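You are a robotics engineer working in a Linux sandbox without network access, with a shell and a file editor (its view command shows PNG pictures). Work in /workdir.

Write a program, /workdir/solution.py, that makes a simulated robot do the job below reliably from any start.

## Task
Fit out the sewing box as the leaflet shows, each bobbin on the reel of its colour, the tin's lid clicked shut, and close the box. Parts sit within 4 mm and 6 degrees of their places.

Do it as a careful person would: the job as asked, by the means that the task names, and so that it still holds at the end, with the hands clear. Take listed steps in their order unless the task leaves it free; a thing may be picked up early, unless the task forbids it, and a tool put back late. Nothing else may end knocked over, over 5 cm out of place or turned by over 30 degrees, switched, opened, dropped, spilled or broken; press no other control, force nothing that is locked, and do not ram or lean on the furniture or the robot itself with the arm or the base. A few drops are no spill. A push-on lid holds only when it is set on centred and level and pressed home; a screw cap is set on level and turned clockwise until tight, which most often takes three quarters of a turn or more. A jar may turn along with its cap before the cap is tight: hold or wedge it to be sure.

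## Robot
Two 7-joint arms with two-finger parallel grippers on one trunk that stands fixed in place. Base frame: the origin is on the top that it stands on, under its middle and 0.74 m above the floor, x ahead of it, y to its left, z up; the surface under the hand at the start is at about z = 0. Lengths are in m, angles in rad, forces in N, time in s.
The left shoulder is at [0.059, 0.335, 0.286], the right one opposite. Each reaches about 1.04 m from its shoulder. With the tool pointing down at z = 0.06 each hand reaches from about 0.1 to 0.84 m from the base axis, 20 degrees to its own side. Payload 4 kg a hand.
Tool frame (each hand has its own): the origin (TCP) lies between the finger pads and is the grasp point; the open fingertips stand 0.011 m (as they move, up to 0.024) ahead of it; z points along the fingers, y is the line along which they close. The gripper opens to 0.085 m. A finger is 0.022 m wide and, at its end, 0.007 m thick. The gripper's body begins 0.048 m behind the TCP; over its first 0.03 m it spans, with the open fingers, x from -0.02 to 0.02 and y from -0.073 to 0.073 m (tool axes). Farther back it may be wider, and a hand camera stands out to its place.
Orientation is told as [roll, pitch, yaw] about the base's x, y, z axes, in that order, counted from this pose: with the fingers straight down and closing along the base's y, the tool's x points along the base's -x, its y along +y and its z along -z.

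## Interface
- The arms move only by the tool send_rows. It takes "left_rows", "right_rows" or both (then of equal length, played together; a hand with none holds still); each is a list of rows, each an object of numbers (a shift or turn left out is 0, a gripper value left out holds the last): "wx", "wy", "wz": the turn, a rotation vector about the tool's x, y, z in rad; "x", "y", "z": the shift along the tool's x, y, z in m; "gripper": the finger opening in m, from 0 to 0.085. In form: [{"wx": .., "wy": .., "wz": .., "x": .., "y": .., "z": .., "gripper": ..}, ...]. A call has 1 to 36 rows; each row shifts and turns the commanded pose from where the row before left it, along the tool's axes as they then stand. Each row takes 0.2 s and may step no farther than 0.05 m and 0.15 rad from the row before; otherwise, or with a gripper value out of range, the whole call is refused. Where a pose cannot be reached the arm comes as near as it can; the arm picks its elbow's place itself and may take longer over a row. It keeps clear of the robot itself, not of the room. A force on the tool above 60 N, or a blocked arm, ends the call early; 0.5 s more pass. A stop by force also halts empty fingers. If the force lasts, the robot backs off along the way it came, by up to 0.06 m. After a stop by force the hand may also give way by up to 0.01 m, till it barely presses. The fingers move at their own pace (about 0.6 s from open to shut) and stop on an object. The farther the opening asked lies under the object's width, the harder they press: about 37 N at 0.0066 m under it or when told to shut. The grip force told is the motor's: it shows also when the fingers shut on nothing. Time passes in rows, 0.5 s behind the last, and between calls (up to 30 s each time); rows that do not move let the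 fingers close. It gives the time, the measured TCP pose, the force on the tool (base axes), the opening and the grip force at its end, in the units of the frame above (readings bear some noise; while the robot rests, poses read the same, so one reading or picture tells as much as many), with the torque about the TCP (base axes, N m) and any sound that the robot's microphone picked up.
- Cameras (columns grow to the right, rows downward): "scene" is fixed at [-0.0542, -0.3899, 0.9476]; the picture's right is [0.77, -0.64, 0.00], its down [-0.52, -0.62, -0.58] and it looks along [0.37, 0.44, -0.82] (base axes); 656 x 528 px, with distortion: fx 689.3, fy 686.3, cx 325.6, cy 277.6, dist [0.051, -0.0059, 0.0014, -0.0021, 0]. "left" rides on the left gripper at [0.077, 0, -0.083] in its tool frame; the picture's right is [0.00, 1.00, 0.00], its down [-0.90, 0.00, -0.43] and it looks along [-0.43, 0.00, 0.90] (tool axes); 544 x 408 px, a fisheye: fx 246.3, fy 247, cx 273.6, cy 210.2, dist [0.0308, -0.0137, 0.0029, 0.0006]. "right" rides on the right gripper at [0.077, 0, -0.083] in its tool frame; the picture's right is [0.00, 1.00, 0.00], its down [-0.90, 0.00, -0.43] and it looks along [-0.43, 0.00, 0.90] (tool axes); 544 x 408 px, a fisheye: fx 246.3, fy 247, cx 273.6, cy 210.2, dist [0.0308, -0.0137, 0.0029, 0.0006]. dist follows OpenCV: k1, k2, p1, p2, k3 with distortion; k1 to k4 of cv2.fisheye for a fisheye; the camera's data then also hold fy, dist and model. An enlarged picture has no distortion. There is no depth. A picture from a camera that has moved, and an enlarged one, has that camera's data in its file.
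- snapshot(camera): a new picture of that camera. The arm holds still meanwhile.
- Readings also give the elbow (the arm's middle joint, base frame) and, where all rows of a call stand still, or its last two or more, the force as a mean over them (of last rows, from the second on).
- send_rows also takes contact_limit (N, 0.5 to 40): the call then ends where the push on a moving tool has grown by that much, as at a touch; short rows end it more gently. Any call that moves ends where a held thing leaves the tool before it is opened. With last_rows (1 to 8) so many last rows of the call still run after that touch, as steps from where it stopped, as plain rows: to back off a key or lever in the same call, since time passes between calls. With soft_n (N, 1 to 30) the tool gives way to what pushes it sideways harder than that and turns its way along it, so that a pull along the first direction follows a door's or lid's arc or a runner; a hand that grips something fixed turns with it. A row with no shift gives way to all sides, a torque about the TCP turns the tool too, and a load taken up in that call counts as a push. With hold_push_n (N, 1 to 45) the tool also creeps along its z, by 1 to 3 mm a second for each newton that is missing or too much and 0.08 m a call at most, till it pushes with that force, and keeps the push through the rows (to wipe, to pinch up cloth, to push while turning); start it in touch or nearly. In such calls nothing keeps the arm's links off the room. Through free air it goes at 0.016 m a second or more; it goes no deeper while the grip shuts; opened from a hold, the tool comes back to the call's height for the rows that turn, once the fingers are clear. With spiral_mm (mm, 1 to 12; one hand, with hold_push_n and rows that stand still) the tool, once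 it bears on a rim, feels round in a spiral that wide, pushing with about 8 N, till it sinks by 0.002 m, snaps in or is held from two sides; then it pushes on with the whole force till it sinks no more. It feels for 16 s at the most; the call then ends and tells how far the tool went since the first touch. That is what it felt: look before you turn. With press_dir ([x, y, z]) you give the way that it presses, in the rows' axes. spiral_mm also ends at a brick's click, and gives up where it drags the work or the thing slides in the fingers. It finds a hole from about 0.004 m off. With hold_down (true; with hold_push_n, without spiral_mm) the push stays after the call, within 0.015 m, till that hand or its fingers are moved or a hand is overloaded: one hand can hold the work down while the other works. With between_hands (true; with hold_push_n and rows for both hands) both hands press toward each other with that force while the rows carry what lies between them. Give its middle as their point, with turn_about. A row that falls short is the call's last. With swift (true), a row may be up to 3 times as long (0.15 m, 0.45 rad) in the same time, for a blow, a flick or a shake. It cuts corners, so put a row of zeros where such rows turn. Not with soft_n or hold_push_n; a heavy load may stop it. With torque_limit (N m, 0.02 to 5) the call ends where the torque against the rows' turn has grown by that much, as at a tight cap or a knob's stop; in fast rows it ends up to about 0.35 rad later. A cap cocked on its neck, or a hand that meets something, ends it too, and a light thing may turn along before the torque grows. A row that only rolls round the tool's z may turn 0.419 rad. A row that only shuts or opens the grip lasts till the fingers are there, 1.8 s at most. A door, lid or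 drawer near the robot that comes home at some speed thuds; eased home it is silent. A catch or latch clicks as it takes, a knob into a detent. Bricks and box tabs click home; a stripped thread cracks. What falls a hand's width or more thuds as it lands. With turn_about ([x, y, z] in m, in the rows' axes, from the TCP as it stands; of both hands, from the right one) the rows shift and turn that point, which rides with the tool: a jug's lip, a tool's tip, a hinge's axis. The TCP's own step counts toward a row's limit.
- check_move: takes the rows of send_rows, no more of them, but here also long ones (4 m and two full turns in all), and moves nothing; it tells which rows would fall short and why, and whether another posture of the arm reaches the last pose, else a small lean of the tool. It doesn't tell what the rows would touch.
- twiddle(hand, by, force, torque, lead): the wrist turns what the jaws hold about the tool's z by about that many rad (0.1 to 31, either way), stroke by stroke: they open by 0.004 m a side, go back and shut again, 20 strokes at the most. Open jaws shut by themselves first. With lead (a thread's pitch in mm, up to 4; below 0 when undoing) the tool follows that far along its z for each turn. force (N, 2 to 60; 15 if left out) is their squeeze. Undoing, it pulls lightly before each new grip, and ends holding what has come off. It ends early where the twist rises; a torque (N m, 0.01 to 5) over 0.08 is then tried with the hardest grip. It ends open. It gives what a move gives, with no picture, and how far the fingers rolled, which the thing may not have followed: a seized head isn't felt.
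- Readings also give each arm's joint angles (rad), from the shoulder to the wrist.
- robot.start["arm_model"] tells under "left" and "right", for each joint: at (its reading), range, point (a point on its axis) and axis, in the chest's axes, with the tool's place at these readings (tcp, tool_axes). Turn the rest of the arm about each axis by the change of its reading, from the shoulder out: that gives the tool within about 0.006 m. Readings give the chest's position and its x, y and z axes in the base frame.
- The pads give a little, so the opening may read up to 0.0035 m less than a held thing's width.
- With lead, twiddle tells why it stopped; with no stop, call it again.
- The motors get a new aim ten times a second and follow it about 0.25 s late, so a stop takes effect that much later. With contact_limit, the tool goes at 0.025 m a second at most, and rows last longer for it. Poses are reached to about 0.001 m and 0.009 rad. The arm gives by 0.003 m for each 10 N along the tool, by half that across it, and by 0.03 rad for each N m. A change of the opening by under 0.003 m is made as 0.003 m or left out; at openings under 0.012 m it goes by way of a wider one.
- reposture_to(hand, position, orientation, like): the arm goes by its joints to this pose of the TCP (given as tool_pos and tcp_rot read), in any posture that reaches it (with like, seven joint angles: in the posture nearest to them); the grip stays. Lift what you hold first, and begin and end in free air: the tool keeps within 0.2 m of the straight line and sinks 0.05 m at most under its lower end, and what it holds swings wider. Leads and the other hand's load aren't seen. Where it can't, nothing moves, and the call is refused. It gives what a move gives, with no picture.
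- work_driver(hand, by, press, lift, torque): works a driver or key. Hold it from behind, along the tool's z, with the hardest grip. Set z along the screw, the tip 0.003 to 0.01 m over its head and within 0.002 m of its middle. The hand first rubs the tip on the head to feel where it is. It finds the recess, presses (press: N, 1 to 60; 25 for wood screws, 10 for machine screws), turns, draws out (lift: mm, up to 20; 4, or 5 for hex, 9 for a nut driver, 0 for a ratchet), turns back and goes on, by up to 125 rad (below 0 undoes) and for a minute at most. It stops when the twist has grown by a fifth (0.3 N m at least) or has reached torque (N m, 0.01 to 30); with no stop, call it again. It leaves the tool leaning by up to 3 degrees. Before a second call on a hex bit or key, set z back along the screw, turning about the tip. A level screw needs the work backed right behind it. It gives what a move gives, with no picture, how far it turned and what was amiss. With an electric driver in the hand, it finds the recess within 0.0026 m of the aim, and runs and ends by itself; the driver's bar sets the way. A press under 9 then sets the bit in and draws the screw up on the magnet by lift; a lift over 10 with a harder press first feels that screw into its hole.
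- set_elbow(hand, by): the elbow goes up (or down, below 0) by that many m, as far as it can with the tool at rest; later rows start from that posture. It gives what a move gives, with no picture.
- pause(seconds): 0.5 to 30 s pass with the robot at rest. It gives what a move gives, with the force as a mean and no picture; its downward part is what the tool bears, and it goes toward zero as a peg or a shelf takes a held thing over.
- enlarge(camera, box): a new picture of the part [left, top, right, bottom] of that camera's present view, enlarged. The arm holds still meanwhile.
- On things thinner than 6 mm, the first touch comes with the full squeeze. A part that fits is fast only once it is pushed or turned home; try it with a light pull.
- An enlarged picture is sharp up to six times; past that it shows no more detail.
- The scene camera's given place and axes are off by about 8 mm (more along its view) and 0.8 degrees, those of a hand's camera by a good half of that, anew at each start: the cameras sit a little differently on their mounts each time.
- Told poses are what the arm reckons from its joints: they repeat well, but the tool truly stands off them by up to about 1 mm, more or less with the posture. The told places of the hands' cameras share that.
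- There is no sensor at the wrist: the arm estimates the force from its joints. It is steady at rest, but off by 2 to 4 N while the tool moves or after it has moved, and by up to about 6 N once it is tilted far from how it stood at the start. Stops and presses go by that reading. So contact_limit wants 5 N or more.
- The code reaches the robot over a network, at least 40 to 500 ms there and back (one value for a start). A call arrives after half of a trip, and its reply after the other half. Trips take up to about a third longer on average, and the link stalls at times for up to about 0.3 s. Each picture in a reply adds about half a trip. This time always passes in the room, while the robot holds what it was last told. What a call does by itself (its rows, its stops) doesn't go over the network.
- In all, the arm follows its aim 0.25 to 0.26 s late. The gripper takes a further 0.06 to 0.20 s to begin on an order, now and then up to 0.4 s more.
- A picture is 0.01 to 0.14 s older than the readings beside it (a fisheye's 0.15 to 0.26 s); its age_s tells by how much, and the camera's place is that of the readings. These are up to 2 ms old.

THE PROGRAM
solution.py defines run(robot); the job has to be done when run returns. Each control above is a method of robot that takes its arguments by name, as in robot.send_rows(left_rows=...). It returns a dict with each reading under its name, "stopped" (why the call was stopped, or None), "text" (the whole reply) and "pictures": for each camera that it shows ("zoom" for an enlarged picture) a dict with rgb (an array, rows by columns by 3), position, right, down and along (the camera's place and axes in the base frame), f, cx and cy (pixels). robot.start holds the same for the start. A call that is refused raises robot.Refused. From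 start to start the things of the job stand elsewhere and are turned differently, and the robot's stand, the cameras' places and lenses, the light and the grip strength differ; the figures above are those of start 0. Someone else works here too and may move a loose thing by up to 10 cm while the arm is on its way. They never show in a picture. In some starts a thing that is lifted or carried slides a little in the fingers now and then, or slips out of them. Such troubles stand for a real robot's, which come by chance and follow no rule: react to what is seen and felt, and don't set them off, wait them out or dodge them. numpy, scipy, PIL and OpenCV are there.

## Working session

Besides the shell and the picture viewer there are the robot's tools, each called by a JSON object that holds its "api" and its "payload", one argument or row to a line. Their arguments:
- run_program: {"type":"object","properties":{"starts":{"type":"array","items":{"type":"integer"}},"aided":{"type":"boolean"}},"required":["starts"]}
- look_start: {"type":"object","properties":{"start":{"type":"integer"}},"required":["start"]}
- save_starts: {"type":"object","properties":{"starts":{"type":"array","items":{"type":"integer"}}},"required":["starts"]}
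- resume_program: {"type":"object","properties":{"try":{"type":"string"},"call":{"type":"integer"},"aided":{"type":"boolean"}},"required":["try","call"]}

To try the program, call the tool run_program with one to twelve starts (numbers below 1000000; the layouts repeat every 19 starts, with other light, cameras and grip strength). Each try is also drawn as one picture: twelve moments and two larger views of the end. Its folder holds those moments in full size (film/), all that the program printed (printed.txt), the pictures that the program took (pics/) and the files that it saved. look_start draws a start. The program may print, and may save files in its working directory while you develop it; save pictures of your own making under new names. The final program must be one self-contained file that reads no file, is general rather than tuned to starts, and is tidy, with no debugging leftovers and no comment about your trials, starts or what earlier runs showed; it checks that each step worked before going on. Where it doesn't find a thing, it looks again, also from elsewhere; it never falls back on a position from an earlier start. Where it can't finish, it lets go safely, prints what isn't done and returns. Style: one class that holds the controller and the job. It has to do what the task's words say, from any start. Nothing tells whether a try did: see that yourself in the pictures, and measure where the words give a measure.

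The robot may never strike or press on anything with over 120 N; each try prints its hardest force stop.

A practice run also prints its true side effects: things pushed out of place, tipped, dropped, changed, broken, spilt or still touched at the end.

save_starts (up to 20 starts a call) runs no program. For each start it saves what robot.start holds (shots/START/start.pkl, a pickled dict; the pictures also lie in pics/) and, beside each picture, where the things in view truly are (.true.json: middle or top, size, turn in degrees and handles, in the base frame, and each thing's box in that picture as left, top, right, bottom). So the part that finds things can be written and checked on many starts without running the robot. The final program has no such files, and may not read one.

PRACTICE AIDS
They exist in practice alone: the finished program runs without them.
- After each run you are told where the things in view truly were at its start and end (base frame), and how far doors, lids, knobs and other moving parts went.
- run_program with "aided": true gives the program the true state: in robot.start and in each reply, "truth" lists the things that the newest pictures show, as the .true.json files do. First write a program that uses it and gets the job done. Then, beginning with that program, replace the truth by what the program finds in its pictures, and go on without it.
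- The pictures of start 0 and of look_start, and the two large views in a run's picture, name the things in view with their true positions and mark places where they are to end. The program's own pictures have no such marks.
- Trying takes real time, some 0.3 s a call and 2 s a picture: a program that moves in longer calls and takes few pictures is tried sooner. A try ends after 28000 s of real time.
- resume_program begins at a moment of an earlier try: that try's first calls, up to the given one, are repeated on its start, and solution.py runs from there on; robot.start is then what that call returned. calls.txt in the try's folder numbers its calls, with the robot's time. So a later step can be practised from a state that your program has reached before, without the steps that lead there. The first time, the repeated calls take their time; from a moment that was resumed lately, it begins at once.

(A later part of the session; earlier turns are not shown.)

```bash
cd /workdir; cp solution.py bak/solution_dbg_035.py; cp -r parts bak/parts_035; grep -vE "^   \[|check|votes|routes|sweep" runs/035_start68/log.txt | awk '/=== left short/{exit} {print}' | grep -v "examined\|round " | cut -c1-200 | awk 'NR<62 || /TROUBLE|===|plan|placed/'; for r in runs/035_start*; do echo $r $(grep "centre" $r/log.txt | cut -c9- | tr -d '\n'); done
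```

```text
  survey0 26 views
  calibrate right [ 1.2  2.6 -5.2  0.5  4.4 -6.4 -3.2 -4.8 23.7] [0.58 0.55 0.57 0.56 0.7  0.57 0.53 0.59 0.61 0.58]
  calibrate left [  2.6   0.7 -17.9  -9.3  -1.   -9.9  -3.2  -6.6  24.8] [0.53 0.54 0.58 0.49 0.55 0.66 0.52 0.54 0.54 0.53 0.52]
  flat box [0.55 0.65] (array([0.2529, 0.1658]), np.float64(-248.2))
  calibrate right [-0.6 -1.5 -1.  -3.2  0.7  0.8  0.  -0.6 -1.1 -0.1 -0.4 -0.9] [0.71 0.7  0.67 0.68 0.72 0.71 0.68 0.62 0.71 0.67 0.8  0.7  0.77 0.66]
  calibrate left [ 0.7  0.5  1.4  2.4 -1.1 -0.5 -0.2  0.5  0.4  0.  -0.3  0.9] [0.67 0.66 0.67 0.6  0.61 0.68 0.62 0.66 0.69 0.67 0.65 0.8  0.77 0.73 0.75]
  flat box [0.55 0.65] (array([0.253 , 0.1659]), np.float64(-248.2))
  flat long divider [0.71] (array([0.4475, 0.4327]), np.float64(84.8))
  flat left short divider [0.76 0.75] (array([0.4138, 0.4365]), np.float64(84.7))
  flat right short divider [0.75 0.74] (array([0.3799, 0.4397]), np.float64(84.6))
  flat peg rail [0.75] (array([ 0.3449, -0.1449]), np.float64(-89.9))
  flat box lid [0.68] (array([0.1045, 0.501 ]), np.float64(-4.6))
  sheet 722 0.52 -0.02 [[0.531, -0.034, 0.001], [0.54, 0.396, 0.001]] [0.57 0.63 0.77 0.6  0.63 0.53 0.54]
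  sheet 97 0.52 0.0 [[0.354, -0.739, 0.0], [0.354, -0.309, 0.0]] [0.52 0.72 0.72 0.54 0.46 0.43 0.39]
  survey1 3 views
  survey2 3 views
  survey3 3 views
  survey4 3 views
=== long divider t=275.9 real=320
  plan long divider left [0.446 0.413 0.05  0.    0.    1.479] [0.253 0.144 0.053 0.    0.    1.95 ] 1.44
  fit#1 long divider [0.1 0.4 0.  0.  0.  0.8] [0.8] at [447.6 433.1   6. ] 84.81
  fit#2 long divider [-0.   1.   0.   0.   0.   2.7] [0.75] at [446.9 434.2   6. ] 84.96
  fit#3 long divider [-0.3 -0.3 -1.3 -0.4  1.2  0.8] [0.78] at [244.8 164.7 106. ] -248.27
  grip 0.78 0.83 [0.2 0.3 1.3] [ 0.001 -0.    -0.001]
  fit#4 box [-0.4  0.2 -0.1  0.   0.   0.9] [0.82] at [252.6 166.1  -0.1] -248.2
  fit#5 box [ 1.1  0.1 -0.1  0.   0.   0.1] [0.81] at [253.7 166.2  -0.2] -248.19
  lower 26 [ 0.4  0.2  0.6 -4.   7.   1.3]
  lower 22 [-0.5  0.1  0.2  5.  -5.   1.3]
  lower 0 [-0.1 -0.3  0.3  0.  -4.  -0.7]
  fit#6 long divider [ 0.2 -0.1  1.2 -0.8 -1.3  0.7] [0.71] at [246.3 163.1   7.3] -248.27
  grip 0.71 0.86 [-0.3  0.3 10.8] [-0.041  0.003  0.001]
  SLID
  rise 16.6 [ 0.3 -0.4]
  fit#7 long divider [ 0.  -0.3 -0.5  1.2 -0.9  2.1] [0.76] at [246.2 163.7  66.4] -248.29
  grip 0.76 0.81 [0.3 0.1 0.5] [-0.001  0.001 -0.002]
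  fit#8 box [-0.2  0.3  0.1  0.   0.   0.9] [0.8] at [253.5 166.5  -0.1] -248.14
  fit#9 box [-0.  -0.2  0.3  0.   0.   0.3] [0.78] at [253.5 166.3   0.1] -248.12
  lower 26 [ 0.  -0.1  0.6 -0.3 10.1  2.1]
  lower 22 [ 0.4  0.   3.4 -2.3 -1.9  2.1]
  lower 22 [ 0.9 -0.7  3.3 -0.3 -1.9  2.1]
  lower 22 [ 1.7 -1.7  3.5 -5.3  1.1  8.1]
  fit#10 long divider [-1.7 -0.3  0.2 -0.9  7.6 -1.3] [0.78] at [247.4 163.1  33.5] -247.57
  grip 0.78 0.85 [-0.2  1.3  0.3] [ 0.051  0.002 -0.   ]
  SLID
  rise 32.0 [-1.3  0.9]
  fit#11 long divider [-0.1  0.   0.5 -0.4  0.3  1.4] [0.76] at [247.4 162.8  81.1] -247.84
  grip 0.76 0.81 [-0.   0.1 -0.5] [ 0.    -0.    -0.001]
  fit#12 box [-0.  -0.   0.1  0.   0.  -0.6] [0.82] at [253.5 166.3   0.3] -248.16
  fit#13 box [-0.1  0.3 -0.4  0.   0.  -0.6] [0.79] at [253.3 166.6  -0.1] -248.19
  lower 26 [ 0.4  0.3  1.4 -5.3  7.2  3.2]
  lower 22 [ 0.2 -0.8  4.9  1.7 -1.8  1.2]
  lower 22 [ 0.2 -0.4  4.8  2.7 -1.8 -1.8]
  lower 22 [ 2.  -1.9  4.8 -7.3  0.2  0.2]
  fit#14 long divider [ 0.2  0.1  1.6 -2.3 -0.1 -1.4] [0.7] at [248.4 160.8  33.4] -248.1
  grip 0.7 0.84 [-0.1 -0.7  1.8] [ 0.042 -0.001  0.   ]
  SLID
  rise 33.7 [-1.  4.]
  fit#15 long divider [-0.3 -0.1  0.6  0.1  2.  -0.2] [0.81] at [248.3 161.6  84.4] -248.17
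  grip 0.81 0.86 [-0.   0.3 -0.7] [0.002 0.    0.   ]
  fit#16 box [ 0.3 -0.1 -0.1  0.   0.   0.3] [0.83] at [253.6 166.5  -0.2] -248.18
  fit#17 box [-0.1 -0.2  0.5  0.   0.   1.1] [0.79] at [253.5 166.3   0.3] -248.12
  TROUBLE the long divider doesn't go home 
=== long divider t=508.6 real=504
  plan long divider left [0.445 0.414 0.05  0.    0.    4.624] [0.253 0.144 0.052 0.    0.    5.092] 1.57
  TROUBLE the long divider doesn't go home 
=== long divider t=788.3 real=719
  plan long divider left [0.45  0.455 0.05  0.    0.    4.603] [0.253 0.145 0.053 0.    0.    1.951] 3.4
  placed [0.4 1.5 0. ]
runs/035_start64 pincushion [[1.2, -1.3], [-1.1, 0.6]] button tin [[-0.9, -0.9], [-0.6, -0.8]]
runs/035_start65 pincushion [[0.8, 0.7], [-0.4, 2.5]] button tin [[2.5, 0.7], [2.2, 0.3]] button tin [[0.6, -0.5], [0.0, -0.8]]
runs/035_start66 pincushion [[0.2, -0.1], [-0.5, 0.5]] button tin [[1.0, -0.9], [0.4, -1.2]]
runs/035_start68 pincushion [[0.7, -0.4], [0.3, -0.4]] button tin [[-0.8, 0.3], [-0.2, -0.2]]
runs/035_start69 pincushion [[-0.9, -1.0], [-1.9, -1.0]] button tin [[-0.3, -3.0], [-0.8, -3.1]] button tin [[-0.4, -0.5], [-1.0, -0.8]]
runs/035_start70 pincushion [[0.4, 0.3], [0.1, 1.2]] button tin [[2.3, 1.1], [2.3, 1.1]] button tin [[-0.0, 0.4], [-0.4, 0.3]]
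```

```bash
cd /workdir && grep -vE "^   \[|check|votes|routes|sweep" runs/035_start70/log.txt | head -14 | cut -c1-260; grep -h "flat box" runs/03[345]*/log.txt | cut -c1-60 | tr '\n' ' ' | sed 's/flat box//g; s/(array([^)]*)[^ ]* *[-0-9a-z.(]*//g' | cut -c1-2500
```

```text
  survey0 26 views
  calibrate left [  2.7   3.3  -7.1   6.2   7.6  -1.4  -3.   -5.7 191.6] [0.77 0.8  0.74 0.72 0.73 0.79 0.71 0.75 0.77 0.75 0.72]
  calibrate right [ -1.2   3.1   9.1   9.3   8.9  -1.8  -2.   -4.  176.8] [0.37 0.47 0.45 0.6  0.6  0.61 0.64 0.63 0.51 0.57]
  flat box [0.49 0.41 0.31 0.3  0.25 0.22 0.31 0.29] False
  TROUBLE the box is not to be seen 
  survey1 26 views
  calibrate left [ -2.   -0.9  -0.4  -2.2   3.5   2.6  -3.1  -2.8 191.7] [0.85 0.8  0.77 0.76 0.74 0.79 0.75 0.76 0.74 0.79 0.77]
  calibrate right [  2.9  -1.    1.7  -3.9  -6.9   4.6  -0.8  -0.6 184. ] [0.47 0.51 0.48 0.68 0.66 0.69 0.57 0.71 0.73 0.7 ]
  flat box [0.52 0.43 0.31 0.3  0.26 0.24 0.3  0.29] (array([0.294 , 0.1854]), np.float64(-81.8))
  calibrate right [-1.1 -2.6  1.4 -6.   2.2 -3.8 -3.5 -0.2 49.2 -3.6  0.4 48.5] [0.7  0.68 0.74 0.72 0.73 0.5  0.69 0.74 0.65 0.73 0.54 0.63 0.78 0.51]
  calibrate left [-0.3 -1.6 -0.7 -3.1  0.1  1.5 -4.4 -0.5 47.2 -4.4 -0.3 47.2] [0.78 0.77 0.79 0.78 0.76 0.78 0.75 0.75 0.74 0.79 0.77 0.76 0.75 0.83 0.79]
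  flat box [0.51 0.42 0.33 0.32 0.24 0.22 0.29 0.29] (array([0.293 , 0.1843]), np.float64(-81.7))
  flat long divider [0.68] (array([0.4967, 0.4617]), np.float64(-88.3))
  flat left short divider [0.73 0.74] (array([0.4629, 0.4614]), np.float64(-268.4))
   [0.76 0.62]     [0.76 0.62]     lid [0.8]     [0.71 0.58]     [0.71 0.57]     lid [0.77]     [0.71 0.58]     [0.71 0.57]     lid [0.78]     [0.76 0.63]     [0.76 0.62]     lid [0.78]     [0.76 0.61]     [0.74 0.6 ]     lid [0.76]     [0.76 0.63]     [0.76 0.63]     lid [0.84]     [0.7  0.57]     [0.69 0.57]     lid [0.7]     [0.74 0.6 ]     [0.78 0.64]     lid [0.78]     [0.75 0.61]     [0.75 0.61]     lid [0.77]     [0.7  0.57]     [0.7  0.57]     lid [0.76]     [0.69 0.56]     [0.68 0.56]     lid [0.69]     [0.79 0.65]     [0.79 0.65]     lid [0.81]     [0.73 0.58]     [0.73 0.58]     lid [0.75]     [0.7  0.58]     [0.7  0.57]     lid [0.79]     [0.67 0.54]     [0.67 0.54]     lid [0.75]     [0.55 0.65]     [0.55 0.65]     lid [0.68]     [0.73 0.6 ]     [0.72 0.59]     lid [0.73]     [0.49 0.41 0.31 0.3  0.25 0.22 0.31 0.29] False    [0.52 0.43 0.31 0.3  0.26 0.24 0.3  0.29]  
```

```bash
cd /workdir && awk '/=== long divider/{f=1} f' runs/035_start68/log.txt | grep -v "check\|routes" | cut -c1-150 | sed -n 10,44p; python3 - <<'E'
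import cv2,numpy as np
ims=[cv2.resize(cv2.imread(f'/workdir/runs/035_start68/f{n:03d}.jpg'),(520,520)) for n in (3,5,6,7,10,14)]
for im,n in zip(ims,(3,5,6,7,10,14)): cv2.putText(im,str(n),(5,25),0,0.9,(0,0,255),2)
cv2.imwrite('/tmp/a.png',np.vstack([np.hstack(ims[:3]),np.hstack(ims[3:])]))
E
```

```text
  fit#2 long divider [-0.   1.   0.   0.   0.   2.7] [0.75] at [446.9 434.2   6. ] 84.96
   [296.9] l 8  [0.4451 0.4129 0.1406 0.002  0.     1.48  ] F [1.2, 1.1, -0.5] w 0.0048 J [-0.6  0.5 -0.6  0.3]  
   [300.0] l 10  [ 0.2523  0.1449  0.1487 -0.003  -0.002   1.948 ] F [0.7, 2.0, 0.8] w 0.0048 J [ 0.2  0.2 -0.6  0.2]  
  fit#3 long divider [-0.3 -0.3 -1.3 -0.4  1.2  0.8] [0.78] at [244.8 164.7 106. ] -248.27
  grip 0.78 0.83 [0.2 0.3 1.3] [ 0.001 -0.    -0.001]
  fit#4 box [-0.4  0.2 -0.1  0.   0.   0.9] [0.82] at [252.6 166.1  -0.1] -248.2
   [302.8] l 5  [ 0.2525  0.1433  0.0924 -0.002  -0.004   1.948 ] F [1.8, 2.2, 1.8] w 0.0048 J [ 0.4  0.4 -0.5  0.4]  
  fit#5 box [ 1.1  0.1 -0.1  0.   0.   0.1] [0.81] at [253.7 166.2  -0.2] -248.19
   [304.4] l 2  [ 0.2539  0.1434  0.0863 -0.002  -0.004   1.948 ] F [0.0, 0.5, 0.5] w 0.0048 J [ 0.4  0.4 -0.5  0.4]  
   [306.6] l 7 {'contac': 9} [ 0.2546  0.1441  0.0787 -0.002   0.005   1.95  ] F [0.8, 0.0, 3.7] w 0.0048 J [ 0.4  0.4 -0.5  0.4]  
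  lower 26 [ 0.4  0.2  0.6 -4.   7.   1.3]
   [312.0] l 23  [ 0.2545  0.1436  0.0782  0.005  -0.005   1.95  ] F [0.6, 0.3, 0.1] w 0.0048 J [ 0.4  0.4 -0.5  0.4]  
   [313.6] l 4 {'contac': 9} [ 0.2537  0.144   0.0743  0.007  -0.007   1.95  ] F [0.8, -0.2, 2.5] w 0.0048 J [ 0.4  0.4 -0.4  0.4]  
  lower 22 [-0.5  0.1  0.2  5.  -5.   1.3]
   [318.9] l 23  [0.2544 0.1437 0.0737 0.001  0.     1.95  ] F [-0.8, 0.9, 0.9] w 0.0048 J [ 0.4  0.4 -0.4  0.4]  
   [322.9] l 16 {'contac': 9} [ 0.2541  0.1436  0.0524  0.002  -0.006   1.948 ] F [1.9, 0.5, 3.2] w 0.0048 J [ 0.5  0.5 -0.3  0.5]  
  lower 0 [-0.1 -0.3  0.3  0.  -4.  -0.7]
  fit#6 long divider [ 0.2 -0.1  1.2 -0.8 -1.3  0.7] [0.71] at [246.3 163.1   7.3] -248.27
  grip 0.71 0.86 [-0.3  0.3 10.8] [-0.041  0.003  0.001]
  SLID
  rise 16.6 [ 0.3 -0.4]
   [326.4] l 10  [0.2541 0.1439 0.0992 0.002  0.002  1.948 ] F [1.0, -0.7, -1.5] w 0.0048 J [ 0.3  0.4 -0.5  0.4]  
  fit#7 long divider [ 0.  -0.3 -0.5  1.2 -0.9  2.1] [0.76] at [246.2 163.7  66.4] -248.29
  grip 0.76 0.81 [0.3 0.1 0.5] [-0.001  0.001 -0.002]
  fit#8 box [-0.2  0.3  0.1  0.   0.   0.9] [0.8] at [253.5 166.5  -0.1] -248.14
   [328.8] l 3  [0.254  0.1448 0.0818 0.005  0.042  1.95  ] F [0.1, 0.7, 1.2] w 0.0048 J [ 0.4  0.4 -0.5  0.4]  
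  fit#9 box [-0.  -0.2  0.3  0.   0.   0.3] [0.78] at [253.5 166.3   0.1] -248.12
   [330.4] l 2  [0.2539 0.145  0.0762 0.005  0.042  1.95  ] F [1.3, 1.5, 1.4] w 0.0048 J [ 0.4  0.4 -0.4  0.4]  
   [332.6] l 7 {'contac': 9} [0.2539 0.1448 0.0691 0.005  0.049  1.951 ] F [0.1, 1.5, 4.9] w 0.0048 J [ 0.4  0.4 -0.4  0.5]  
  lower 26 [ 0.  -0.1  0.6 -0.3 10.1  2.1]
   [337.9] l 23  [0.2547 0.145  0.0686 0.009  0.033  1.951 ] F [0.0, -1.1, 0.8] w 0.0051 J [ 0.4  0.4 -0.4  0.5]  
   [339.4] l 4 {'contac': 9} [0.2543 0.1449 0.0679 0.003  0.037  1.951 ] F [0.7, 0.4, 1.6] w 0.0048 J [ 0.4  0.4 -0.4  0.5] STOP row 4 (left hand): to
  lower 22 [ 0.4  0.   3.4 -2.3 -1.9  2.1]
   [345.2] l 25  [0.2551 0.1441 0.0678 0.003  0.037  1.953 ] F [1.3, 0.5, 7.6] w 0.0051 J [ 0.4  0.4 -0.4  0.5]  
   [346.6] l 3 {'contac': 9} [0.2548 0.1442 0.0678 0.005  0.037  1.951 ] F [-0.9, 1.6, 1.9] w 0.0048 J [ 0.4  0.4 -0.4  0.5] STOP row 3 (left hand): t
```

View /tmp/a.png

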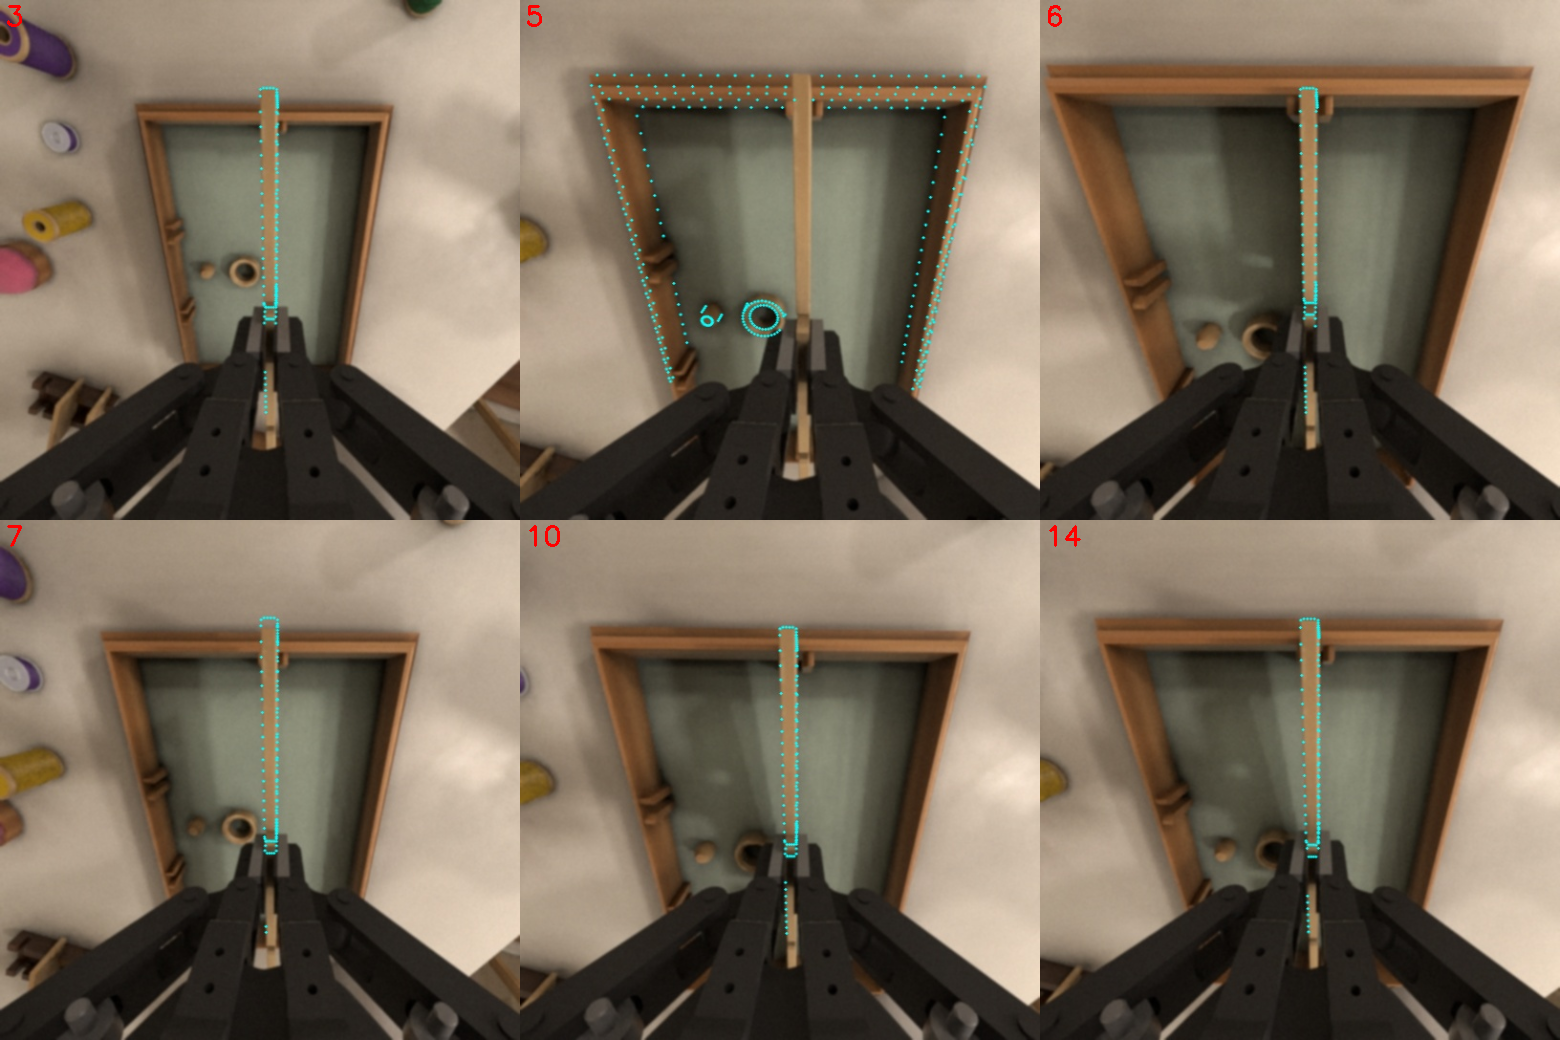

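```bash
cd /workdir && ls && wc -l parts/* && cat parts/4_find.py
```

```text
bak
build.py
dev
exp.py
parts
parts_v1
pics
res.py
runs
shots
solution.py
start0
   294 parts/0_head.py
    63 parts/1_shapes.py
    76 parts/2_things.py
   150 parts/3_see.py
   360 parts/4_find.py
   125 parts/5_move.py
   202 parts/6_plan.py
   613 parts/7_job.py
  1883 total
    # Finding things

    def sample(self, view, layer, points):
        """Values of a picture's layer at points of the room; not a number outside the picture."""
        camera = inv(self.camera(view)).astype(np.float32)
        pixels, inside = self.project(view, moved(camera, points.reshape(-1, 3).astype(np.float32)))
        column, row = np.where(inside[:, None], pixels + 0.5, 0).astype(int).T
        values = layer[row, column]
        values[~inside] = np.nan
        return values.reshape(*points.shape[:-1], *layer.shape[2:])

    def add_layers(self, views):
        """Gives each view its colours against the table's and the strength and direction of its edges."""
        table = self.grid(0.02, (0.1, 0.5), (-0.3, 0.3))
        for hand in {view.hand for view in views} - set(self.white):
            seen = [self.sample(view, view.image, table) for view in views if view.hand == hand]
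            self.white[hand] = np.nanmedian(np.reshape(seen, (-1, 3)), 0)
        for view in views:
            view.tint = np.log((view.image + 0.02) / (self.white[view.hand] + 0.02)) @ np.float32(
                [[1 / 3, 1, 0], [1 / 3, -1, 1], [1 / 3, 0, -1]])
            smooth = cv2.GaussianBlur(view.tint, (0, 0), 0.8) * np.float32([1, 1.5, 1.5])
            down, across = np.gradient(smooth, axis=(0, 1))
            power = (across ** 2 + down ** 2).sum(2) + 0.025 ** 2
            view.slant = (((across + 1j * down) ** 2).sum(2) / power).astype(np.complex64)

    @staticmethod
    def grid(step, xs=(-0.1, 0.68), ys=(-0.5, 0.8)):
        x, y = np.meshgrid(np.arange(*xs, step), np.arange(*ys, step), indexing="ij")
        return np.stack([x, y, 0 * x], -1)

    @staticmethod
    def likeness(tint, colour):
        """How well these tints agree with a colour, which may show paler or deeper."""
        hue = np.float32(colour[1:])
        depth = np.clip(tint[..., 1:] @ hue / (hue @ hue), 0.7, 1.4)
        error = norm(tint[..., 1:] - depth[..., None] * hue, axis=-1) / (0.025 + 0.2 * norm(hue))
        return 1 / (1 + (error ** 2 + ((tint[..., 0] - colour[0]) / 0.5) ** 2) ** 2 / 4)

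    @staticmethod
    def agreed(values, share):
        """The value that this share of the views stays under, of those that have one; zero if under two have."""
        values = np.array(values, np.float32)
        values.sort(0)
        count = np.isfinite(values).sum(0)
        rank = np.round(share * np.maximum(count - 1, 0)).astype(int)
        return np.where(count > 1, np.take_along_axis(values, rank[None], 0)[0], 0)

    @staticmethod
    def all_round(slants, ways):
        """How well a picture's edges follow outlines that run these ways; it counts less if they do one way only."""
        ways = ways ** 2 / (abs(ways) ** 2 + 1e-12)
        follow = -(slants * ways).real
        return follow.mean(1) - 0.8 * abs((follow * ways).mean(1) - follow.mean(1) * ways.mean(1))

    def flat_candidates(self, thing, views, taken):
        """The likeliest poses of a flat thing by its coloured face, away from the things that are taken."""
        colour, half_x, half_y, z = thing.plan
        step, blur = (1.5, 0.7) if half_x < 10 else (3.0, 5)
        cells = self.grid(step * MM) + [0, 0, z * MM]
        layers = (self.likeness(cv2.GaussianBlur(view.tint, (0, 0), blur), colour) for view in views)
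        seen = self.agreed([self.sample(view, layer, cells) for view, layer in zip(views, layers)], 0.25)
        for other in taken:
            near = norm(cells[..., :2] - other.pose[:2, 3], axis=2) < 0.17
            seen[near] *= distance(other.shape.solids, moved(inv(other.pose), cells[near]) * [1, 1, 0]) > 6 * MM
        reach = int((np.hypot(half_x, half_y) + 10) / step)
        x, y = np.mgrid[-reach:reach + 1, -reach:reach + 1] * step
        scores, yaws = np.zeros((2, *seen.shape))
        for yaw in np.arange(0, np.pi, 2 * step / half_y):
            out = np.maximum(abs(x * np.cos(yaw) + y * np.sin(yaw)) - half_x,
                             abs(y * np.cos(yaw) - x * np.sin(yaw)) - half_y)
            face, rim = out < 0, (out > 3) & (out < 9)
            score = cv2.filter2D(seen.astype(np.float32), -1, face / face.sum() - rim / rim.sum(),
                                 borderType=cv2.BORDER_CONSTANT)
            yaws[score > scores] = yaw
            scores = np.maximum(scores, score)
        found = []
        while scores.max() > 0.2 and len(found) < 4:
            cell = np.unravel_index(scores.argmax(), scores.shape)
            found.append(frame(*cells[cell][:2], 6 * MM * bool(thing.notches), yaw=yaws[cell]))
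            scores[(abs(moved(inv(found[-1]), cells)[..., :2]) < MM * np.array([half_x + 8, half_y / 2])).all(2)] = 0
        return found

    def round_scores(self, thing, views, cells):
        """How well a round thing, standing at each cell, agrees with the pictures."""
        form, (top, top_radius, top_z), (side, side_radius, side_z) = thing.shape, thing.top, thing.side
        eye = np.array([0.15, 0, 0.4])
        edges = outline(form, eye)
        edges = edges[~hidden(form.solids, edges[:, :3], eye)]
        edges = edges[::len(edges) // 50 + 1]
        patches = np.vstack([circle(top_radius, top_z)[::4, :3], [[side_radius * MM, 0, side_z * MM]]])
        points = np.vstack([edges[:, :3], patches])
        found, tops, sides = [], [], []
        for view in views:
            camera = self.camera(view)
            seen = self.project(view, moved(inv(camera), cells + [0, 0, top_z * MM]))[1]
            sight = camera[:3, 3] - cells[seen]
            facing = np.exp(1j * np.arctan2(sight[:, 1], sight[:, 0]))[:, None]
            flat = facing * (points[:, 0] + 1j * points[:, 1])
            spots = cells[seen, None] + np.stack([flat.real, flat.imag, points[:, 2] + 0 * flat.real], -1)
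            flat = facing * (edges[:, 3] + 1j * edges[:, 4])
            ahead = spots[:, :len(edges)] + 1e-4 * np.stack([flat.real, flat.imag, edges[:, 5] + 0 * flat.real], -1)
            along = (self.project(view, moved(inv(camera), ahead))[0]
                     - self.project(view, moved(inv(camera), spots[:, :len(edges)]))[0]) @ [1, -1j]
            support, tint = np.full(len(cells), np.nan), np.full((len(cells), len(patches), 3), np.nan)
            support[seen] = -(self.sample(view, view.slant, spots[:, :len(edges)])
                              * along ** 2 / (abs(along) ** 2 + 1e-12)).real.mean(1)
            tint[seen] = self.sample(view, view.tint, spots[:, len(edges):])
            tint[np.flatnonzero(seen)[norm(sight[:, :2], axis=1) < 0.4 * sight[:, 2]], -1] = np.nan
            found.append(support)
            tops.append(self.likeness(tint[:, :-1], top).mean(1))
            sides.append(self.likeness(tint[:, -1], side))
        colours = self.agreed(tops, 0.5) * (0.2 + 0.8 * self.agreed(sides, 0.7))
        return self.agreed(found, 0.5) * np.sqrt(colours)

    def add_backdrop(self, views, but=None):
        """Notes in each view how far off the known things are and how well they explain its colours."""
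        known = [(TRUNK, np.eye(4), {}), *((thing.shape, thing.pose, thing.coats) for thing in self.known(but))]
        for view in views:
            camera, size, tint = self.camera(view), view.image.shape[1::-1], view.tint[2::4, 2::4]
            pixels = np.dstack(np.meshgrid(np.arange(2, size[0], 4), np.arange(2, size[1], 4)))
            rays = np.dstack([(pixels - view.centre) / view.f, np.ones(tint.shape[:2])]) @ camera[:3, :3].T
            depth, explained = np.full(tint.shape[:2], 9.0), np.zeros(tint.shape[:2])
            for form, pose, coats in [*known, (shape(gripper(view.opening)[:8] / MM), view.tool, {})]:
                eye, ways = moved(inv(pose), camera[:3, 3]), rays @ pose[:3, :3]
                near = norm(np.cross(ways, form.middle - eye), axis=2) < form.radius * norm(ways, axis=2)
                reach = np.full(depth.shape, np.inf)
                reach[near] = meeting(form.solids, eye, ways[near])
                front = reach < depth
                depth[front] = reach[front]
                explained[front] = np.choose(coat_at(coats, eye[2] + ways[front, 2] * reach[front]),
                                             [self.likeness(tint[front], colour) for colour in coats.values()] or [0])
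            view.depth, view.explained = (np.float16(cv2.resize(layer, size, interpolation=cv2.INTER_NEAREST))
                                          for layer in (depth, explained))

    def clues(self, thing, views, spot):
        """For each view the colours that speak for a thing near a spot, and its edges, both sharp and smeared."""
        found = []
        mirroring = (thing.shape is THIMBLE and thing.last is not None
                     and norm((thing.last - self.box.pose)[:2, 3]) < 0.15)
        for view in views:
            colours = np.dstack([self.likeness(view.tint, colour) for colour in thing.coats.values()])
            if mirroring:
                colours = np.maximum(colours, np.dstack([self.likeness(view.tint, MIRRORED_WOOD) * (view.depth < 1)]))
            blur = 2 * MM * view.f / max(norm(self.camera(view)[:3, 3] - spot), 0.1)
            slants = [ndimage.gaussian_filter(view.slant, width) * np.float32(np.hypot(1, 0.35 * width))
                      for width in (blur / 4, blur)]
            found.append(Record(view=view, blur=blur, slants=slants,
                                colours=np.float16(colours * (1 - 0.8 * view.explained[..., None]))))
        return found

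    def scores(self, thing, clues, poses, smeared=False):
        """How well a thing in each of these poses agrees with the pictures, by its edges and by its colours."""
        form, looks = thing.shape, aspects(thing.shape)
        count = looks.along.shape[1]
        coat = coat_at(thing.coats, looks.points[:, count:, 2])
        sums, weights = np.zeros((2, len(poses))), np.full(len(poses), 0.7)
        for clue in clues:
            view, local = clue.view, np.float32(inv(self.camera(clue.view)) @ poses)
            middles = local[:, :3, :3] @ np.float32(form.middle) + local[:, :3, 3]
            seen = self.project(view, middles)[1]
            local, turns = local[seen], local[seen, :3, :3].transpose(0, 2, 1)
            sight = (-np.einsum("nij,nj->ni", turns, middles[seen]) @ looks.sights.T).argmax(1)
            points, along = looks.points[sight] @ turns + local[:, None, :3, 3], looks.along[sight] @ turns
            pixels, inside = self.project(view, points)
            column, row = (np.where(inside, pixels[..., axis] + 0.5, 0).astype(int) for axis in (0, 1))
            free = inside & (points[..., 2] < view.depth[row, column] + 0.004)
            way = along[..., :2] * points[:, :count, 2:] - points[:, :count, :2] * along[..., 2:]
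            way = way[..., 0] - 1j * way[..., 1]
            slant = clue.slants[int(smeared)][row[:, :count], column[:, :count]]
            colour = np.float32(clue.colours[row[:, count:], column[:, count:], coat[sight]])
            share = free.mean(1)
            means = np.array([self.all_round(slant * free[:, :count], way), (colour * free[:, count:]).mean(1)])
            sums[:, seen] += np.sqrt(means.clip(0) * share) * share
            weights[seen] += share
        return (sums / weights) ** 2

    def search(self, thing, views, cells):
        """The likeliest poses of a thing with its middle near one of the cells, each with its score.

        Random guesses (x, y, lift, pitch, slope, yaw) are bred over some rounds, apart for each spot.
        """
        form, random, tumbled = thing.shape, np.random.default_rng(thing.rounds), thing is not self.box
        clues, promise = self.clues(thing, views, cells.mean(0)), []
        for clue in clues:
            coloured = ndimage.gaussian_filter(np.float32(clue.colours).max(2), clue.blur)
            busy = ndimage.gaussian_filter(abs(clue.view.slant) ** 2, 3.5 * clue.blur)
            promise.append(self.sample(clue.view, coloured * np.minimum(busy, 0.15), cells))
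        promise = self.agreed(promise, 0.3).astype(float) ** 2 + 1e-12
        spots = cells[random.choice(len(cells), 15000, p=promise / promise.sum())]
        pitch = np.pi / 2 * random.choice([0, 0, 1, -1, 1, -1, 2], len(spots)) * tumbled
        pitch += random.uniform(-0.8, 0.8, len(spots)) * (random.random(len(spots)) < 0.2 * tumbled)
        lift = (spots[:, 2] - form.middle[2]) * (random.random(len(spots)) < 0.4 * tumbled)
        guesses = np.c_[spots[:, :2], lift, pitch, 0 * pitch, random.uniform(0, 2 * np.pi, len(spots))]
        corners = form.hull[::len(form.hull) // 60 + 1] - form.middle
        for step in np.geomspace(0.006, 0.0006, 18):
            guesses[:, 2] = guesses[:, 2].clip(0)
            poses = np.tile(np.eye(4), (len(guesses), 1, 1))
            poses[:, :3, :3] = Rotation.from_euler("yxz", guesses[:, 3:]).as_matrix()
            poses[:, :3, 3] = np.c_[guesses[:, :2], guesses[:, 2] - (poses[:, 2, :3] @ corners.T).min(1)]
            poses = poses @ frame(*-form.middle)
            edges, colours = self.scores(thing, clues, poses, step > 0.0015)
            score = (edges + 20 * step * colours) * np.sqrt(colours) * (1 - 0.1 * (guesses[:, 2] > 2 * MM))
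            for spot in thing.absent:
                score[norm(guesses[:, :2] - spot[:2], axis=1) < 0.02] = 0
            score[poses[:, 2, 2] < 0.9] *= 0.6 + 0.3 * min(1, 2 * form.middle[2] / max(thing.width, MM))
            marks = np.c_[guesses[:, :2] / form.radius, poses[:, :3, 2] / 1.5, poses[:, :3, 1] / 1.5 * bool(thing.plan)]
            order, groups = np.argsort(-score), []
            while len(order) and len(groups) < (30 if step > 0.003 else 10):
                near = norm(marks[order] - marks[order[0]], axis=1) < 0.7
                groups.append(order[near][:12])
                order = order[~near]
            kept = guesses[np.concatenate(groups)]
            spread = np.r_[step, step, step * tumbled, step / form.radius * np.array(
                [tumbled * 1.5, tumbled * bool(thing.plan), 1.5])]
            young = kept[random.integers(len(kept), size=1500)]
            young += spread * random.normal(size=young.shape) * (random.random(young.shape) < 0.5)
            guesses = np.vstack([kept, young])
        return [(score[group[0]], poses[group[0]]) for group in groups]

    def find_flat(self, thing, views, taken):
        fits = [(0.5, None)]
        for start in self.flat_candidates(thing, views, taken):
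            showing = [view for view in views if len(self.visible_edges(view, thing.shape, start)) > 60]
            for turn in () if len(showing) < 2 else (0,) if thing.symmetric else (0, np.pi):
                thing.pose = start @ frame(yaw=turn)
                fits.append((self.fit(thing, showing, (0.003, 0.003, 0, 0, 0, 0.03), 0.006), thing.pose))
            if max(support for support, _ in fits) > 0.62:
                break
        thing.pose = max(fits, key=lambda fit: fit[0])[1]
        self.dbg('flat', thing.name, np.round([f[0] for f in fits[1:]], 2), thing.pose is not None and (np.round(thing.pose[:2, 3], 4), round(np.degrees(heading(thing.pose)) - 90, 1)))  #dbg

    def find_round(self, things, views):
        """Gives each round thing the place where it shows best, the plainest first; returns the doubtful ones."""
        cells = self.grid(2.5 * MM, (-0.04, 0.68)).reshape(-1, 3)
        busy = [self.sample(view, cv2.GaussianBlur(abs(view.slant) ** 2, (0, 0), 6), cells + [0, 0, 0.01])
                for view in views]
        cells = cells[self.agreed(busy, 0.25) > 0.06]
        cells = cells[cKDTree(np.vstack([self.sheets, TRUNK.surface[TRUNK.surface[:, 2] < 0.05]])[:, :2])
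                      .query(cells[:, :2], distance_upper_bound=0.02)[0] > 0.012]
        for other in self.known():
            cells = cells[distance(other.shape.solids, moved(inv(other.pose), cells + [0, 0, 0.004])) > 8 * MM]
        scores = np.zeros((len(things), len(cells)))
        for index, thing in enumerate(things):
            colour, radius, z = thing.top
            tints = (self.sample(view, view.tint, cells + [radius * MM, 0, z * MM]) for view in views)
            likely = np.flatnonzero(self.agreed([self.likeness(tint, colour) for tint in tints], 0.6) > 0.3)
            for some in np.array_split(likely, len(likely) // 2000 + 1):
                scores[index, some] = self.round_scores(thing, views, cells[some])
        doubtful = list(things)
        while scores.size and scores.max() > 0.12:
            index, cell = np.unravel_index(scores.argmax(), scores.shape)
            thing, score = things[index], scores[index, cell]
            thing.pose = frame(*cells[cell])
            self.fit(thing, views, (0.002, 0.002), 0.002)
            scores[:, norm(cells - cells[cell], axis=1) < thing.width / 2 + 0.012] = 0
            self.dbg('round', thing.name, round(score, 2), round(scores[index].max(), 2), np.round(thing.pose[:2, 3], 4))  #dbg
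            if score > max(0.3, 2 * scores[index].max() - 0.1):
                doubtful = [other for other in doubtful if other is not thing]
            scores[index] = 0
        return doubtful

    def textured_points(self, views):
        """Points of the room that two pictures agree on."""
        finder, features, points = cv2.SIFT_create(contrastThreshold=0.03), [], [np.zeros((0, 3))]
        for view in views:
            grey = view.image.mean(2)
            spots, codes = finder.detectAndCompute(np.clip(grey * 140 / np.median(grey), 0, 255).astype(np.uint8), None)
            if len(spots) > 2:
                camera = self.camera(view)
                rays = np.c_[(cv2.KeyPoint_convert(spots) - view.centre) / view.f, np.ones(len(spots))]
                rays = rays @ camera[:3, :3].T / norm(rays, axis=1, keepdims=True)
                features.append((camera[:3, 3], rays, codes / norm(codes, axis=1, keepdims=True)))
        for (eye, rays, codes), (other_eye, other_rays, other_codes) in combinations(features, 2):
            base, unlike = other_eye - eye, 1 - codes @ other_codes.T
            if 0.02 < norm(base) < 0.45:
                best = np.partition(unlike, 1, axis=1)
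                sure = best[:, 0] < 0.6 * best[:, 1]
                first, second = rays[sure], other_rays[unlike.argmin(1)[sure]]
                across = np.cross(first, second)
                sine = norm(across, axis=1) + 1e-9
                depth = (np.cross(base, second) * across).sum(1) / sine ** 2
                meet = (abs(across @ base) < 1.5 * MM * sine) & (depth > 0.1) & (sine > 0.14)
                points.append(eye + first[meet] * depth[meet, None])
        return np.vstack(points)

    def find_sheets(self, views):
        """Points that cover the leaning leaflets and the stands behind them."""
        points, found = self.textured_points(views), [np.zeros((0, 3))]
        points = points[(points[:, 2] > 0.02) & (points[:, 2] < 0.32)]
        for thing in self.known():
            points = points[distance(thing.shape.solids, moved(inv(thing.pose), points)) > 0.03]
        for _ in range(3):
            best = (0, 0, 0, 0)
            for yaw, pitch in product(np.arange(-1, 1, 0.02), np.arange(0.2, 0.8, 0.02)):
                depths = moved(inv(frame(pitch=pitch, yaw=yaw)), points[points[:, 2] > 0.072])[:, 0]
                counts, bins = np.histogram(depths, 250, (-0.25, 1))
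                best = max(best, (counts.max(), bins[counts.argmax()] + 0.0025, pitch, yaw))
            count, depth, pitch, yaw = best
            if count < 25:
                break
            plane = frame(pitch=pitch, yaw=yaw) @ frame(depth)
            local = moved(inv(plane), points)
            along = local[(abs(local[:, 0]) < 0.005) & (points[:, 2] > 0.04), 1]
            middle = np.percentile(along[abs(along - np.median(along)) < 0.28], (2, 98)).mean()
            sheet, fits = Record(shape=SHEET), []
            for shift in np.arange(-0.03, 0.031, 0.01):
                sheet.pose = plane @ frame(0, middle + shift, -plane[2, 3] / plane[2, 2])
                fits.append((self.fit(sheet, views, (0.002, 0.004, 0, 0, 0.01), 0.006, sheet.pose), sheet.pose))
            face = moved(max(fits, key=lambda fit: fit[0])[1],
                         self.grid(0.01, (0, 0.315), (-0.215, 0.22))[..., [2, 1, 0]] - [0.002, 0, 0])
            found += [face.reshape(-1, 3), face.reshape(-1, 3) * [1, 1, 0],
                      *(face[:, side] * [1, 1, share] for side in (0, -1) for share in np.arange(0.1, 1, 0.1))]
            points = points[(abs(local[:, 0]) > 0.03) | (abs(local[:, 1] - middle) > 0.3)]
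            self.dbg('sheet', count, round(pitch, 2), round(yaw, 2), np.round(face[0, [0, -1]], 3).tolist(), np.round([f[0] for f in fits], 2))  #dbg
        return np.vstack(found)

    def find_clutter(self, views):
        """Notes points of low things that are no part of the job: there no picture shows the bare table."""
        bare = [(self.likeness(view.tint, TABLE) > 0.05).astype(np.float32) for view in views]
        cells, found = self.grid(4 * MM, (-0.04, 0.68)).reshape(-1, 3), []
        for z in np.arange(0.006, 0.05, 0.008):
            seen = np.array([self.sample(view, 1 - layer, cells + [0, 0, z]) for view, layer in zip(views, bare)])
            cells = cells[(self.agreed(seen, 0.15) > 0.5) & (np.isfinite(seen).sum(0) > 3)]
            found.append(cells + [0, 0, z])
        self.clutter = np.vstack(found)
        for thing in self.known():
            self.unclutter(thing)

    def unclutter(self, thing):
        cover = cKDTree(moved(thing.pose, thing.shape.surface)[:, :2])
        self.clutter = self.clutter[cover.query(self.clutter[:, :2])[0] > 0.018]

    def study(self, views):
        """Finds the parts and whatever else stands around; returns the parts that want a closer look."""
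        for thing in self.parts:
            thing.pose = None
        for thing in self.parts:
            if thing.plan:
                self.find_flat(thing, views, self.known())
        self.racks = np.vstack([self.racks[:0], *(moved(thing.pose, RACK.surface)
                                                  for thing in self.known() if thing.notches)])
        self.sheets = self.find_sheets(views)
        doubtful = self.find_round([thing for thing in self.parts if thing.top], views)
        self.find_clutter(views)
        return doubtful + [thing for thing in self.parts if thing.plan and thing.pose is None]

    def find_box(self, views):
        self.find_flat(self.box, views, [])
        if self.box.pose is None:
            raise RuntimeError("the box is not to be seen")

    def add_gauge(self, views):
        """Adds pictures of the box, all taken while it stood in one place, to the cameras' calibration."""
        views = [view for view in views if len(self.visible_edges(view, BOX, self.box.pose)) > 150]
        self.gauge += [Record(**vars(view), box=self.box.pose, set=len(self.gauge)) for view in views]
        for hand in {view.hand for view in views}:
            self.calibrate(hand)
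```

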